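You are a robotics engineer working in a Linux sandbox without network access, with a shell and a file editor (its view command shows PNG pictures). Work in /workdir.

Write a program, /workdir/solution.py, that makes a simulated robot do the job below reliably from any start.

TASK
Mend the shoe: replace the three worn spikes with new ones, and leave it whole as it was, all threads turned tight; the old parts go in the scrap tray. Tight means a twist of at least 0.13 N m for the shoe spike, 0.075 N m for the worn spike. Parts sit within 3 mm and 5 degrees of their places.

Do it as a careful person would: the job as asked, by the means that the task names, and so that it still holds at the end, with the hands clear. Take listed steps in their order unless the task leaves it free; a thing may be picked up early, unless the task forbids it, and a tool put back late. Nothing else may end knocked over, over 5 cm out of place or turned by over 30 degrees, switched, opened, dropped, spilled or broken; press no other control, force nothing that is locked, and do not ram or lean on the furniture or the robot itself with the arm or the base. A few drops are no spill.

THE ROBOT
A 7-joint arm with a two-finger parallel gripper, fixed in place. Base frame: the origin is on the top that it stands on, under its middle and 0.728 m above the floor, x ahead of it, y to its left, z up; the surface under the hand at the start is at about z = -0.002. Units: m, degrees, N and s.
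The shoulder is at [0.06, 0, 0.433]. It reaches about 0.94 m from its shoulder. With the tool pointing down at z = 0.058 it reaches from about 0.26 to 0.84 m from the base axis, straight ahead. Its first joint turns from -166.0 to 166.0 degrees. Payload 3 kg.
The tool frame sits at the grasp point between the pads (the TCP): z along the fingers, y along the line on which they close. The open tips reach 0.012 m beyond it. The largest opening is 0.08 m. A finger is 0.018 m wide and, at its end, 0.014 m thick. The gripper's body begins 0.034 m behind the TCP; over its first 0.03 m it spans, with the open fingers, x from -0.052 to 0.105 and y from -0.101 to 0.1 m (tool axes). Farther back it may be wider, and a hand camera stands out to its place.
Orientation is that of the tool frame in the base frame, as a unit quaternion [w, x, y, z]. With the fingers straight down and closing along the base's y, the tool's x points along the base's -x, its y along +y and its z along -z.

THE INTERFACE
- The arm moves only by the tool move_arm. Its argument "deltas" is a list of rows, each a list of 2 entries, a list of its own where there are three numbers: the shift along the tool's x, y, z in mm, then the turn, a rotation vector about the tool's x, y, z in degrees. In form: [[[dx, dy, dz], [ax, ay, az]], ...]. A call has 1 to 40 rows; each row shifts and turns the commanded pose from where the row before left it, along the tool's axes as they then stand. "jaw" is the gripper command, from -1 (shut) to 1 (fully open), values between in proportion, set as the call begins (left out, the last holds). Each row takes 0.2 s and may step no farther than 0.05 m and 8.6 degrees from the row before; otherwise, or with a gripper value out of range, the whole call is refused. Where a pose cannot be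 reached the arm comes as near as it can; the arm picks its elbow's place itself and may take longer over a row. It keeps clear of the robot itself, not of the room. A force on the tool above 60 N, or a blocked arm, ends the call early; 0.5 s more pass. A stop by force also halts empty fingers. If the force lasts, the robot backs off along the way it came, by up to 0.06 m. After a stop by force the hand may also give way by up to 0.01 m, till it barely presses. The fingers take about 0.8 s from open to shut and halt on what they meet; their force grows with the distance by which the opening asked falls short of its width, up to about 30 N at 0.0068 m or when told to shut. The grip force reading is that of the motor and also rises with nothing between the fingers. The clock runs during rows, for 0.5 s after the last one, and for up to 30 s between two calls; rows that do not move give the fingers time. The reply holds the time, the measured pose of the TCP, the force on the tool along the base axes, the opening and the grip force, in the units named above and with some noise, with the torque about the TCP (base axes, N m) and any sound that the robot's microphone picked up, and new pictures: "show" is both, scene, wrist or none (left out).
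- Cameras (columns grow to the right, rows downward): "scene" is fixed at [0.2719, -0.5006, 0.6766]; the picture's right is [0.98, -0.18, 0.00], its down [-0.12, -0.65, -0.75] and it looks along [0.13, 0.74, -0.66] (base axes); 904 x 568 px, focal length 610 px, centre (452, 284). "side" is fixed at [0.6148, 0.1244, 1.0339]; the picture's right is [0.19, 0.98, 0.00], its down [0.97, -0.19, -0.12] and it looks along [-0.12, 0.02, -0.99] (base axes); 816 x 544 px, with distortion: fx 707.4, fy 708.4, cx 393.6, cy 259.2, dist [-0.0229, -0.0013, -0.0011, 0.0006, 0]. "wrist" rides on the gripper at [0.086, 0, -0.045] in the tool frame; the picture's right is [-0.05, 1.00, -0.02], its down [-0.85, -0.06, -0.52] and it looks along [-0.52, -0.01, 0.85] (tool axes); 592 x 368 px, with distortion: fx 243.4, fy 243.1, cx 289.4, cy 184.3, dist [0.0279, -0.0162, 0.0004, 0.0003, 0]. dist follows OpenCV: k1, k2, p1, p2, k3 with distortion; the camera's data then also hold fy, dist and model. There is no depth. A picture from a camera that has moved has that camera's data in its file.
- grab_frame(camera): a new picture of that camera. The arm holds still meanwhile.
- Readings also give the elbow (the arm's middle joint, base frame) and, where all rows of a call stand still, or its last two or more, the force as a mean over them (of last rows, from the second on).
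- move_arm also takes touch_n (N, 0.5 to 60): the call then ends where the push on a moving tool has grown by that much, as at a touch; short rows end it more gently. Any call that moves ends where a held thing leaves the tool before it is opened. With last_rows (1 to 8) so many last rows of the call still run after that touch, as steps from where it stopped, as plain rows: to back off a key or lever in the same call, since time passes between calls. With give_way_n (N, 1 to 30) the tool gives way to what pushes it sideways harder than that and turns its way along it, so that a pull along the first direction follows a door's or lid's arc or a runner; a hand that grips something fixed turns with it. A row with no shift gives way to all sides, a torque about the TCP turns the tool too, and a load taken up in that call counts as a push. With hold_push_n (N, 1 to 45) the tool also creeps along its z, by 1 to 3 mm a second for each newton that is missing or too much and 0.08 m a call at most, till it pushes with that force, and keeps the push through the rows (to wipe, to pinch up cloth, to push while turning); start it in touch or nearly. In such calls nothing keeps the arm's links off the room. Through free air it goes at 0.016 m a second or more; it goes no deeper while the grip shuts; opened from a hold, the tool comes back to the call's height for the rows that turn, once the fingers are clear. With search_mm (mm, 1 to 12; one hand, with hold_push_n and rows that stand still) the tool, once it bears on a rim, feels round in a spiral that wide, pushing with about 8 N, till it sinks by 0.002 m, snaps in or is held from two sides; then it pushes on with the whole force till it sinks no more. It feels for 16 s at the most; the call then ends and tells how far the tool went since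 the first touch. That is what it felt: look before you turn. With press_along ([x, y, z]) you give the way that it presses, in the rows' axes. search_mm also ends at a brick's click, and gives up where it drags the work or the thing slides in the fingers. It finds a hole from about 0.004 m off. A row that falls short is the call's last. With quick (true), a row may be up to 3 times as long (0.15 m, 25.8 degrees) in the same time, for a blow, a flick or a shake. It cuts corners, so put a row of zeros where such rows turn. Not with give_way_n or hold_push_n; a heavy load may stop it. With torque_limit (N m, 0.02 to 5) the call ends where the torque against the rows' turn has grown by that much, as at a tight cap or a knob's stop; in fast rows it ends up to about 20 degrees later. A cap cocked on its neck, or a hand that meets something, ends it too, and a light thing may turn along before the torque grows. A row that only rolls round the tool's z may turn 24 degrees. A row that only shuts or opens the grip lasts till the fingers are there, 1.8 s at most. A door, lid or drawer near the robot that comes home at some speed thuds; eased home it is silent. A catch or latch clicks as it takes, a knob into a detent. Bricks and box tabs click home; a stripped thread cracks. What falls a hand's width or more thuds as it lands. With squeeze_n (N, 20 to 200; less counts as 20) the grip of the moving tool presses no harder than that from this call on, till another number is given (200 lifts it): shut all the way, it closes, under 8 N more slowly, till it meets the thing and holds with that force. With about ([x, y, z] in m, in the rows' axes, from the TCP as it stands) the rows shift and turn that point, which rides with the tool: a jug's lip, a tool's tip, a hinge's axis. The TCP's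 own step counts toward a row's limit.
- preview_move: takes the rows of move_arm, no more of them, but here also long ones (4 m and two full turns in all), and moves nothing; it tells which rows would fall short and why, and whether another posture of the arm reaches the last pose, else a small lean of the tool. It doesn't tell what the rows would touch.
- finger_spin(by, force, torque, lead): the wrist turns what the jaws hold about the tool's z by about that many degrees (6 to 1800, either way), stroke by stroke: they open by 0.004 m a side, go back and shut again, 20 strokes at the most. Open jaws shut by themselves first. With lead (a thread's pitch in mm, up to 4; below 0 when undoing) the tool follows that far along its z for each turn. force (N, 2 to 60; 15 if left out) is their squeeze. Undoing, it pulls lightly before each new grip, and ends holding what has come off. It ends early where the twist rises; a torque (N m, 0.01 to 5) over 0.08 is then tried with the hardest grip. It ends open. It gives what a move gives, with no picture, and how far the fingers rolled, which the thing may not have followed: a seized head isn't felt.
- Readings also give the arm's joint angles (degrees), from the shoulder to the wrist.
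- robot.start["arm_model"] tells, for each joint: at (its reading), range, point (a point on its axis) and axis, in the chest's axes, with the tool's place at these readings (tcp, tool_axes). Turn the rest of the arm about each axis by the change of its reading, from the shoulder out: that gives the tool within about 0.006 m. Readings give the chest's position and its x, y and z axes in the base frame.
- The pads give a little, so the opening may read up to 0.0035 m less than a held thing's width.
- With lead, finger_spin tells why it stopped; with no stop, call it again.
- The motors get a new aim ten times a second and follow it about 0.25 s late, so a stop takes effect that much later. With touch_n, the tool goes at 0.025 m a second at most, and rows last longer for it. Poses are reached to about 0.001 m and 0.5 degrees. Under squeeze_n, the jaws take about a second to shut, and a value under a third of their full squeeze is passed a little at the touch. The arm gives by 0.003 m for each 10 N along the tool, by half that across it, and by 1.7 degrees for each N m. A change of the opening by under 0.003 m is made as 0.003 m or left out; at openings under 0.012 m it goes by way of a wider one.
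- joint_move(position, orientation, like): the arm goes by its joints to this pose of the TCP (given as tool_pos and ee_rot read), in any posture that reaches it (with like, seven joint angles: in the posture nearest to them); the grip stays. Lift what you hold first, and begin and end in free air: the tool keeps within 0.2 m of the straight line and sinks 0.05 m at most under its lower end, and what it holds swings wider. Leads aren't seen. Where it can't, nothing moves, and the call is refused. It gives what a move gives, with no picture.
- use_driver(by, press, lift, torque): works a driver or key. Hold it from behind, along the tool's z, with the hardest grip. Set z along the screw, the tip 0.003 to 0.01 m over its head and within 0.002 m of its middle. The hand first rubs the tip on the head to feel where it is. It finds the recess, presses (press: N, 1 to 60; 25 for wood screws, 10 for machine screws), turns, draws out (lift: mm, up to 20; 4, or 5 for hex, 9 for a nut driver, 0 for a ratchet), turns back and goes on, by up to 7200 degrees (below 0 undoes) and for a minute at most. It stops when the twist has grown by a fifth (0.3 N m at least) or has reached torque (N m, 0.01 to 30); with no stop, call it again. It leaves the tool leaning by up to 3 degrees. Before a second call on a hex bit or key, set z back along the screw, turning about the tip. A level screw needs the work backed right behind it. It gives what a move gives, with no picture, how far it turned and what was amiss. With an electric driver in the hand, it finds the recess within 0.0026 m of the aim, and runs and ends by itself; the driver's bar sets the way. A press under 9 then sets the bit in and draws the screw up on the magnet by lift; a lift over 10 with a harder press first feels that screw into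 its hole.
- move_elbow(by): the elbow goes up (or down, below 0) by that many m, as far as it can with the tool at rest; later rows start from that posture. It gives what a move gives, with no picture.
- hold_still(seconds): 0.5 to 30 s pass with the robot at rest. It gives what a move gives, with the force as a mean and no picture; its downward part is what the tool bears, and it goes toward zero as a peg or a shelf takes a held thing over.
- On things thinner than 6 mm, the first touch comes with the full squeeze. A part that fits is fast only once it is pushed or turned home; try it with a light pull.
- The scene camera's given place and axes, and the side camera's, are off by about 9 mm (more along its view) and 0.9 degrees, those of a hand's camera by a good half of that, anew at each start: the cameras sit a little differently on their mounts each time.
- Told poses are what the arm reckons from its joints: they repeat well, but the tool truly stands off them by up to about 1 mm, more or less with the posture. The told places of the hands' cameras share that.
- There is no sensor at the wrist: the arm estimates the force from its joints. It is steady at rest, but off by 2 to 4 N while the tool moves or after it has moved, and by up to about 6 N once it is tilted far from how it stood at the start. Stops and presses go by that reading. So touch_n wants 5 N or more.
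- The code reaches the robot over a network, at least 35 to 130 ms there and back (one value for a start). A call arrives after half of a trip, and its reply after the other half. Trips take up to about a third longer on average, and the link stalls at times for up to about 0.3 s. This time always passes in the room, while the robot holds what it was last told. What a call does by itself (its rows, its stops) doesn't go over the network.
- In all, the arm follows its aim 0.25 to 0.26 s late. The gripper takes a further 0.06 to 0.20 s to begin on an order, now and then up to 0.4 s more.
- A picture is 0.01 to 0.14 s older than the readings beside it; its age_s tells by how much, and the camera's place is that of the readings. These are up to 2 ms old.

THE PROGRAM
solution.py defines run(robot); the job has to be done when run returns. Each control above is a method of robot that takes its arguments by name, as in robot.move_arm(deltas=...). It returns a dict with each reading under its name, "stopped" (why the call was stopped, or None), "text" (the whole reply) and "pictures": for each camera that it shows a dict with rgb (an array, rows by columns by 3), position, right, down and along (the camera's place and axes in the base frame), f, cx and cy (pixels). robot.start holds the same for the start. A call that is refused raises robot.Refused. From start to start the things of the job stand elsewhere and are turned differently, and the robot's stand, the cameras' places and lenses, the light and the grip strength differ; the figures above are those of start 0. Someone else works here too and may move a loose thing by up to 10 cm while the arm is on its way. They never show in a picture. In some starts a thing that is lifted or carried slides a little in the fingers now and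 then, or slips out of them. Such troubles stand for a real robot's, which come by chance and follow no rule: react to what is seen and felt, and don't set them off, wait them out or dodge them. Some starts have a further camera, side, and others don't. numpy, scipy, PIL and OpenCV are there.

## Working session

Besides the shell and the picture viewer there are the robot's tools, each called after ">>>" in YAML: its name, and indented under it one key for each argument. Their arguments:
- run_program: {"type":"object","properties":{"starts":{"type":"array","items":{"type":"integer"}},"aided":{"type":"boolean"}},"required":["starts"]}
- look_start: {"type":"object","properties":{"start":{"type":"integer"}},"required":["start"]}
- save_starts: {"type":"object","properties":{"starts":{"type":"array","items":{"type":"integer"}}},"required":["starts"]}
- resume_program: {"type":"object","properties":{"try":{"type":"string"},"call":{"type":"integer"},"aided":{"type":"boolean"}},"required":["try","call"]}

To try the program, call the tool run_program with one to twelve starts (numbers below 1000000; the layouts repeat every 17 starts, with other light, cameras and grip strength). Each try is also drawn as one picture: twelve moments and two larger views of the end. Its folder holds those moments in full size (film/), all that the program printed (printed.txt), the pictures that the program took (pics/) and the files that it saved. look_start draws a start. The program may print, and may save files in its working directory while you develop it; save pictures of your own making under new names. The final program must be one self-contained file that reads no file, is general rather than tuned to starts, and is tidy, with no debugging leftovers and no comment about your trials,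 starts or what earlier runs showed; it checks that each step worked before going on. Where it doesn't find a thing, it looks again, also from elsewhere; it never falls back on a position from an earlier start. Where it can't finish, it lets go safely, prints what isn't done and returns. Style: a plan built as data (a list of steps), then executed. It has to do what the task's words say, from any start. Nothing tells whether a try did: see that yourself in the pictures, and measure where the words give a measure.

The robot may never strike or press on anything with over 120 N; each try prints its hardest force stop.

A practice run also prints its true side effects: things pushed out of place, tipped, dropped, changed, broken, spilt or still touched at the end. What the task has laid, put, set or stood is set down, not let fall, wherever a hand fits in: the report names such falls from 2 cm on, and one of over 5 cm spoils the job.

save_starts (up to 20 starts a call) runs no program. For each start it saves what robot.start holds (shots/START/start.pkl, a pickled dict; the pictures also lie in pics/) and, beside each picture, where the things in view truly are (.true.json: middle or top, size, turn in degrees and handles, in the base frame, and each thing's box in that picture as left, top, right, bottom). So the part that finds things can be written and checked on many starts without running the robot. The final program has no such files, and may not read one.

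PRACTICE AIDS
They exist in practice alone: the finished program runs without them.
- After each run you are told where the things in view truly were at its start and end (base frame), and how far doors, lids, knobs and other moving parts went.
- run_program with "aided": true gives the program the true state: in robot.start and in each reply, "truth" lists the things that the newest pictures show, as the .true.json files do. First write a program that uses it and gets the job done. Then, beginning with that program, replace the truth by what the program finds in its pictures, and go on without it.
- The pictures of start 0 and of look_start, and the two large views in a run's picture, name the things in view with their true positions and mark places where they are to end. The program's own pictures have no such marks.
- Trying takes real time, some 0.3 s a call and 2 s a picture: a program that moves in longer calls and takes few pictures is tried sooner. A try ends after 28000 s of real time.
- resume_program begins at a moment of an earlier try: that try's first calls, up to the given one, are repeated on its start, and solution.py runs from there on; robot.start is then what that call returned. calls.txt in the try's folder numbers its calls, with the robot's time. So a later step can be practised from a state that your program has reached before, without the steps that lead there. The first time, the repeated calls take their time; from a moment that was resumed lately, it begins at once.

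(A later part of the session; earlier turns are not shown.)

```bash
cd /workdir; md5sum solution.py dev/final_v5.py; ls dev; ls runs | tail -30; wc -l dev/p*.py
```

```text
ce58d283ccaba4dfd6a11920a7efe10f  solution.py
ce58d283ccaba4dfd6a11920a7efe10f  dev/final_v5.py
build.py
cl.py
collect.py
data.py
ed.py
final_v1.py
final_v2.py
final_v3.py
final_v4.py
final_v5.py
lg.py
lib0.py
lib1.py
mont.py
mounts.pkl
old
p0_head.py
p1_vis.py
p2_room.py
p3_arm.py
p4_job.py
probe_state.py
replay.py
sh.py
sheet.py
sm.py
t1.py
t10.py
t11.py
t12.py
t13.py
t14.py
t15.py
t16.py
t17.py
t18.py
t19.py
t2.py
t20.py
t21.py
t22.py
t23.py
t24.py
t25.py
t26.py
t27.py
t28.py
t29.py
t3.py
t30.py
t31.py
t32.py
t33.py
t34.py
t35.py
t36.py
t37.py
t38.py
t39.py
t4.py
t40.py
t41.py
t42.py
t43.py
t44.py
t45.py
t46.py
t47.py
t48.py
t49.py
t5.py
t50.py
t51.py
t52.py
t53.py
t54.py
t55.py
t56.py
t57.py
t58.py
t59.py
t6.py
t60.py
t61.py
t62.py
t7.py
t8.py
t9.py
topv.py
tr.py
v5parts
x_drop.py
x_jm.py
x_side.py
x_slide.py
x_tq.py
043_start7048
043_start7061
043_start7065
043_start7078
043_start7095
044_start8007
044_start8008
044_start8009
044_start8011
044_start8013
044_start8014
044_start8015
044_start8016
044_start8018
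044_start8020
044_start8021
044_start8022
046_start8013
047_start3015
047_start4001
047_start7078
047_start8013
047_start8017
047_start8030
047_start8033
047_start8034
047_start8038
047_start8047
047_start8055
047_start8064
   69 dev/p0_head.py
  432 dev/p1_vis.py
  161 dev/p2_room.py
  461 dev/p3_arm.py
  593 dev/p4_job.py
   11 dev/probe_state.py
 1727 total
```

```bash
cd /workdir; ls runs/047_start8034; tail -80 runs/047_start8034/log.txt | cut -c1-220
```

```text
calls.txt
film
film.png
log.txt
pics
pics.pkl
printed.txt
room.pkl
solution.py
1359.8  453    . move_arm {'deltas': 1, 'jaw': -0.21} [0.3116, 0.205, 0.2218] [-100.   24.    0.] 0.032 [-0.8, 0.9, -1.0] -0.03 [46, -9, -12, 167, 50, 30, 49]
1363.8  456    . move_arm {'deltas': 1, 'jaw': 1.0} [0.3115, 0.205, 0.2218] [-100.   24.    0.] 0.08 [-0.7, 0.9, -1.0] -0.02 [46, -9, -12, 167, 50, 30, 49]
1370.9  462    . move_arm {'deltas': 1, 'jaw': -0.21} [0.3115, 0.205, 0.2217] [-100.   24.    0.] 0.0318 [-0.8, 0.8, -1.0] -0.04 [46, -9, -12, 167, 50, 30, 49]
1376.8  467    . move_arm {'deltas': 1, 'jaw': 1.0} [0.3115, 0.205, 0.2217] [-100.   24.    0.] 0.08 [-0.8, 0.8, -1.1] -0.04 [46, -9, -12, 167, 50, 30, 49]
1376.8  476 TROUBLE start new spike 3 in its thread the spike lies where the hand can't get at it
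1387.8  476    . move_arm {'deltas': 4} [0.3115, 0.2048, 0.3104] [-100.   24.    0.] 0.08 [-0.4, 0.2, -0.1] -0.18 [37, -28, -7, 167, 31, 44, 68]
1387.8  476 STEP make sure that sound spike 1 is tight
1389.1  476    . move_arm {'deltas': 1, 'jaw': -0.21} [0.3116, 0.205, 0.3102] [-100.   24.    0.] 0.0318 [-0.6, 0.1, -0.1] -0.19 [37, -28, -7, 167, 31, 44, 68]
1389.1  476 go_over 10 22 [25. 25. 25. 25. 25. 25. 25. 25. 25. 25. 25. 25. 25. 25. 25. 25. 25. 25. 25. 25. 25. 25. 25. 25. 25. 25. 25. 25. 25. 25. 25. 25.]
1395.7  477    . move_arm {'deltas': 28} [0.3485, 0.2189, 0.1786] [110.  -0.  -0.] 0.0318 [0.0, 1.7, 1.4] -0.05 [40, 5, -3, 162, 1, 13, -111]
1397.5  477    . move_arm {'deltas': 2, 'touch_n': 12} [0.3482, 0.2189, 0.1488] [110.   0.   0.] 0.0318 [-0.3, 1.9, 1.0] -0.01 [45, 12, -6, 161, 6, 7, -114]
1410.4  477    ! finger_spin {'lead': 3.0, 'by': 120.0, 'force': 30, 'torque': 0.22} [0.3483, 0.2191, 0.1488] [90.  0.  0.] 0.0343 [-0.3, 2.9, 0.1] 0.06 [48, 12, -8, 161, 10, 7, -97] fingers rolled: 17.0 stopped: the twi
1410.4  477 TRUE stroke shoe spike [0.349, 0.219, 0.136] est-true [-0.6 -0.3  0.8] tilt 0 yaw -94.0 0.023
1411.6  477    . move_arm {'deltas': 3, 'touch_n': 12} [0.3485, 0.2188, 0.1486] [110.   0.  -0.] 0.0343 [0.1, 1.4, 0.6] -0.05 [42, 12, -3, 161, 5, 7, -113]
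1424.6  477    ! finger_spin {'lead': 3.0, 'by': 120.0, 'force': 30, 'torque': 0.22} [0.3489, 0.2184, 0.1482] [90.  0.  0.] 0.0343 [-0.3, 2.4, 0.5] -0.03 [46, 12, -6, 161, 9, 7, -96] fingers rolled: 17.0 stopped: the twi
1424.6  477 TRUE stroke shoe spike [0.349, 0.219, 0.136] est-true [-0.6 -0.3  0.8] tilt 0 yaw -94.0 0.023
1425.8  477    . move_arm {'deltas': 1, 'jaw': -1} [0.3488, 0.2184, 0.1482] [90.  0. -0.] 0.021 [-0.7, 2.7, 0.5] 0.06 [46, 12, -6, 161, 9, 7, -96]
1427.0  477    ! move_arm {'deltas': 6, 'torque_limit': 0.33} [0.3487, 0.2187, 0.1483] [88.  0. -0.] 0.021 [-0.3, 3.8, 1.3] -0.01 [46, 12, -7, 161, 9, 7, -94] stopped in row 3: the torque grew by the amount asked; the co
1428.0  477    . move_arm {'deltas': 1, 'jaw': -0.21} [0.3487, 0.2186, 0.1482] [88.  0. -0.] 0.032 [-0.1, 2.7, 1.3] 0.0 [46, 12, -7, 161, 9, 7, -94]
1429.4  477    . move_arm {'deltas': 4} [0.3483, 0.2188, 0.1783] [88.  0. -0.] 0.032 [-0.7, 2.0, 1.4] -0.02 [49, 5, -11, 162, 3, 13, -90]
1430.2  477    . move_arm {'deltas': 1} [0.3485, 0.2188, 0.1781] [88.  0. -0.] 0.032 [-0.7, 1.9, 1.5] -0.02 [49, 5, -11, 162, 3, 13, -90]
1430.2  477    . picture 112
1430.2  478 see 0.991 off [-0.2 -0.3  0.4] in line [ 0.1 -0.3  0.1] axis [ 0.0505  0.0037 -0.9987]
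1430.2  478 TRUE match shoe spike [0.349, 0.219, 0.136] est-true [-0.3  0.4 -0.4] tilt 0 yaw -94.0 0.023
1430.2  478 STEP make sure that sound spike 2 is tight
1432.2  478    . move_arm {'deltas': 1, 'jaw': -0.21} [0.3485, 0.2188, 0.1781] [88.  0. -0.] 0.032 [-0.7, 2.0, 1.4] -0.01 [49, 5, -11, 162, 3, 13, -90]
1432.2  478 go_over 10 22 [25. 25. 25. 25. 25. 25. 25. 25. 25. 25. 25. 25. 25. 25. 25. 25. 25. 25. 25. 25. 25. 25. 25. 25. 25. 25. 25. 25. 25. 25. 25. 25.]
1434.1  478    . move_arm {'deltas': 5} [0.33, 0.3165, 0.1782] [110.   0.   0.] 0.032 [0.1, 2.1, 1.1] -0.01 [50, 10, -1, 153, 0, 17, -110]
1436.0  478    . move_arm {'deltas': 2, 'touch_n': 12} [0.3319, 0.3163, 0.1491] [110.  -0.  -0.] 0.032 [-0.5, 2.3, 0.7] 0.04 [49, 16, 1, 152, 1, 12, -111]
1448.3  478    ! finger_spin {'lead': 3.0, 'by': 120.0, 'force': 30, 'torque': 0.22} [0.3314, 0.3161, 0.1496] [104.  -0.  -0.] 0.034 [0.5, 2.2, 1.2] 0.02 [49, 16, 0, 152, 1, 12, -105] fingers rolled: 2.0 stopped: the twi
1448.3  478 TRUE stroke shoe spike [0.332, 0.316, 0.136] est-true [-1.1  0.3  0.9] tilt 0 yaw -92.0 0.023
1449.1  478    . move_arm {'deltas': 1, 'touch_n': 12} [0.3311, 0.3165, 0.1486] [110.   0.   0.] 0.034 [0.4, 2.4, 1.4] -0.02 [49, 16, 0, 152, -2, 13, -109]
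1461.0  478    ! finger_spin {'lead': 3.0, 'by': 120.0, 'force': 30, 'torque': 0.22} [0.3311, 0.3163, 0.1486] [98.  0. -0.] 0.0335 [-0.7, 2.1, 1.5] 0.0 [51, 16, -1, 152, 0, 12, -98] fingers rolled: 8.0 stopped: the twist
1461.0  478 TRUE stroke shoe spike [0.332, 0.316, 0.136] est-true [-1.1  0.3  0.9] tilt 0 yaw -91.0 0.023
1462.3  478    . move_arm {'deltas': 1, 'jaw': -1} [0.3311, 0.3163, 0.1486] [98.  0. -0.] 0.0215 [-0.8, 2.1, 1.7] 0.0 [51, 16, -1, 152, 0, 12, -98]
1464.5  478    . move_arm {'deltas': 6, 'torque_limit': 0.33} [0.331, 0.3164, 0.1486] [86.  0.  0.] 0.021 [0.5, 3.1, 1.8] 0.08 [53, 16, -3, 152, 3, 12, -88]
1465.5  478    . move_arm {'deltas': 1, 'jaw': -0.21} [0.331, 0.3164, 0.1485] [86.  0.  0.] 0.032 [0.3, 2.6, 1.8] 0.06 [53, 16, -3, 152, 3, 12, -88]
1466.9  478    . move_arm {'deltas': 4} [0.3301, 0.3164, 0.1782] [86.  0.  0.] 0.032 [-0.2, 1.8, 0.4] -0.08 [54, 10, -4, 153, 1, 17, -87]
1467.8  478    . move_arm {'deltas': 1} [0.3303, 0.3165, 0.178] [86.  0.  0.] 0.032 [-0.2, 1.8, 0.5] -0.06 [54, 10, -4, 153, 1, 17, -87]
1467.8  478    . picture 113
1467.8  479 see 0.985 off [-1.1 -0.2  1.2] in line [ 0.  -0.1  0. ] axis [ 0.0383 -0.0062 -0.9992]
1467.8  479 TRUE match shoe spike [0.332, 0.316, 0.136] est-true [-2.2  0.4  0.4] tilt 0 yaw -95.0 0.023
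1467.8  479 STEP make sure that sound spike 3 is tight
1469.7  479    . move_arm {'deltas': 1, 'jaw': -0.21} [0.3303, 0.3165, 0.1781] [86.  0.  0.] 0.032 [-0.2, 1.8, 0.4] -0.08 [54, 10, -4, 153, 1, 17, -87]
1469.7  479 go_over 10 22 [25. 25. 25. 25. 25. 25. 25. 25. 25. 25. 25. 25. 25. 25. 25. 25. 25. 25. 25. 25. 25. 25. 25. 25. 25. 25. 25. 25. 25. 25. 25. 25.]
1471.8  479    . move_arm {'deltas': 6} [0.3915, 0.4352, 0.1789] [110.  -0.  -0.] 0.032 [-0.5, 2.4, 1.0] -0.08 [51, 24, 2, 128, -1, 28, -109]
1473.8  479    . move_arm {'deltas': 2, 'touch_n': 12} [0.3912, 0.4353, 0.1492] [110.   0.  -0.] 0.032 [-0.6, 2.8, 1.7] 0.03 [51, 29, 2, 127, -2, 24, -109]
1485.8  479    ! finger_spin {'lead': 3.0, 'by': 120.0, 'force': 30, 'torque': 0.22} [0.3912, 0.4352, 0.1487] [102.  -0.  -0.] 0.0333 [-0.5, 1.5, 0.4] 0.06 [52, 29, 1, 127, -1, 24, -102] fingers rolled: 2.0 stopped: the 
1485.8  479 TRUE stroke shoe spike [0.392, 0.435, 0.136] est-true [-0.8  0.1  0.7] tilt 0 yaw -91.0 0.023
1486.9  479    . move_arm {'deltas': 2, 'touch_n': 12} [0.3912, 0.4342, 0.1487] [110.  -0.  -0.] 0.0333 [-0.7, 1.7, 1.3] -0.1 [50, 29, 3, 127, -3, 24, -108]
1499.1  479    ! finger_spin {'lead': 3.0, 'by': 120.0, 'force': 30, 'torque': 0.22} [0.391, 0.4353, 0.1486] [98. -0. -0.] 0.0335 [-0.6, 2.2, 0.6] 0.04 [52, 29, 1, 127, -1, 24, -97] fingers rolled: 2.0 stopped: the twist
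1499.1  479 TRUE stroke shoe spike [0.392, 0.435, 0.136] est-true [-0.8  0.1  0.7] tilt 0 yaw -92.0 0.023
1500.3  479    . move_arm {'deltas': 1, 'jaw': -1} [0.3911, 0.4353, 0.1486] [98. -0. -0.] 0.0215 [-0.6, 2.3, 0.7] 0.04 [52, 29, 1, 127, -1, 24, -97]
1502.2  479    . move_arm {'deltas': 6, 'torque_limit': 0.33} [0.3909, 0.4355, 0.1485] [87.  0.  0.] 0.0213 [0.0, 2.7, -0.6] 0.1 [54, 29, -1, 127, 1, 25, -87]
1503.2  479    . move_arm {'deltas': 1, 'jaw': -0.21} [0.3909, 0.4355, 0.1485] [87.  0.  0.] 0.0323 [-0.1, 2.4, -0.6] 0.0 [54, 29, -1, 127, 1, 25, -87]
1504.6  479    . move_arm {'deltas': 4} [0.3911, 0.4352, 0.1786] [87.  0.  0.] 0.0323 [0.0, 1.8, -0.3] -0.11 [53, 24, -1, 128, 0, 28, -87]
1505.4  479    . move_arm {'deltas': 1} [0.3911, 0.4352, 0.1783] [87.  0.  0.] 0.0323 [0.0, 1.8, -0.2] -0.1 [53, 25, -1, 128, 0, 28, -87]
1505.4  479    . picture 114
1505.4  480 see 0.992 off [ 0.5 -0.1 -1. ] in line [-0.2 -0.1 -0.2] axis [ 0.0523  0.0005 -0.9986]
1505.4  480 TRUE match shoe spike [0.392, 0.435, 0.136] est-true [-0.2  0.3 -1.7] tilt 0 yaw -95.0 0.023
1505.4  480 STEP make sure that sound spike 4 is tight
1507.2  480    . move_arm {'deltas': 1, 'jaw': -0.21} [0.3911, 0.4352, 0.1783] [87.  0.  0.] 0.0323 [0.0, 1.8, -0.2] -0.1 [53, 25, -1, 128, 0, 28, -87]
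1507.2  480 go_over 10 22 [25. 25. 25. 25. 25. 25. 25. 25. 25. 25. 25. 25. 25. 25. 25. 25. 25. 25. 25. 25. 25. 25. 25. 25. 25. 25. 25. 25. 25. 25. 25. 25.]
1509.8  480    . move_arm {'deltas': 8} [0.3239, 0.2669, 0.1787] [110.   0.  -0.] 0.0323 [0.6, 1.7, 0.9] 0.11 [42, 6, 3, 160, -1, 14, -109]
1511.6  480    . move_arm {'deltas': 2, 'touch_n': 12} [0.3246, 0.2669, 0.1488] [110.  -0.  -0.] 0.0323 [-1.0, 1.6, 0.6] -0.23 [46, 13, 0, 159, 0, 8, -111]
1523.7  480    ! finger_spin {'lead': 3.0, 'by': 120.0, 'force': 30, 'torque': 0.22} [0.3248, 0.2668, 0.1484] [102.  -0.   0.] 0.0335 [-0.2, 2.0, 0.4] -0.05 [46, 13, 0, 159, 2, 9, -103] fingers rolled: 7.0 stopped: the t
1523.7  480 TRUE stroke shoe spike [0.325, 0.267, 0.136] est-true [-0.5 -0.2  0.9] tilt 0 yaw -91.0 0.023
1524.8  480    . move_arm {'deltas': 2, 'touch_n': 12} [0.3249, 0.2669, 0.1485] [110.   0.   0.] 0.0335 [-1.3, 3.3, 0.2] -0.07 [44, 13, 1, 159, -1, 8, -110]
1537.7  480    ! finger_spin {'lead': 3.0, 'by': 120.0, 'force': 30, 'torque': 0.22} [0.3245, 0.2671, 0.1483] [84. -0. -0.] 0.0343 [-1.2, 2.4, 0.3] -0.19 [49, 13, -2, 159, 5, 8, -88] fingers rolled: 20.0 stopped: the twi
1537.7  480 TRUE stroke shoe spike [0.325, 0.267, 0.136] est-true [-0.5 -0.2  0.9] tilt 0 yaw -95.0 0.023
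1538.7  480    . move_arm {'deltas': 1, 'jaw': -1} [0.3245, 0.2671, 0.1483] [84. -0. -0.] 0.021 [-1.3, 2.4, 0.5] -0.19 [49, 13, -2, 159, 5, 8, -88]
1539.9  480    ! move_arm {'deltas': 6, 'torque_limit': 0.33} [0.3245, 0.2672, 0.1483] [82. -0. -0.] 0.021 [-0.6, 2.8, -0.4] 0.02 [49, 13, -3, 159, 5, 8, -85] stopped in row 3: the torque grew by the amount asked; the co
1540.9  480    . move_arm {'deltas': 1, 'jaw': -0.21} [0.3244, 0.2673, 0.1485] [82. -0. -0.] 0.032 [-0.2, 2.3, -0.6] 0.01 [49, 13, -3, 159, 5, 8, -86]
1542.3  480    . move_arm {'deltas': 4} [0.3244, 0.2674, 0.1783] [82. -0. -0.] 0.032 [-0.6, 2.4, 0.0] -0.02 [50, 6, -4, 160, 2, 14, -84]
1543.2  480    . move_arm {'deltas': 1} [0.3245, 0.2674, 0.1781] [82. -0. -0.] 0.032 [-0.6, 2.3, 0.0] -0.01 [50, 6, -4, 160, 2, 14, -84]
1543.2  480    . picture 115
1543.2  481 see 0.985 off [-1.1 -0.4  1. ] in line [-0.1 -0.3 -0.1] axis [ 0.0465  0.0042 -0.9989]
1543.2  481 TRUE match shoe spike [0.325, 0.267, 0.136] est-true [-1.3  0.1  0.2] tilt 0 yaw -95.0 0.023
1545.3  481    . move_arm {'deltas': 2} [0.3244, 0.267, 0.2046] [82. -0. -0.] 0.032 [0.1, 3.0, -0.5] 0.01 [50, 0, -5, 161, 0, 19, -82]
1546.9  481    . move_arm {'deltas': 5} [0.324, 0.2671, 0.3107] [82. -0. -0.] 0.032 [-0.8, 2.0, 0.2] -0.07 [49, -19, -4, 159, -2, 40, -81]
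```

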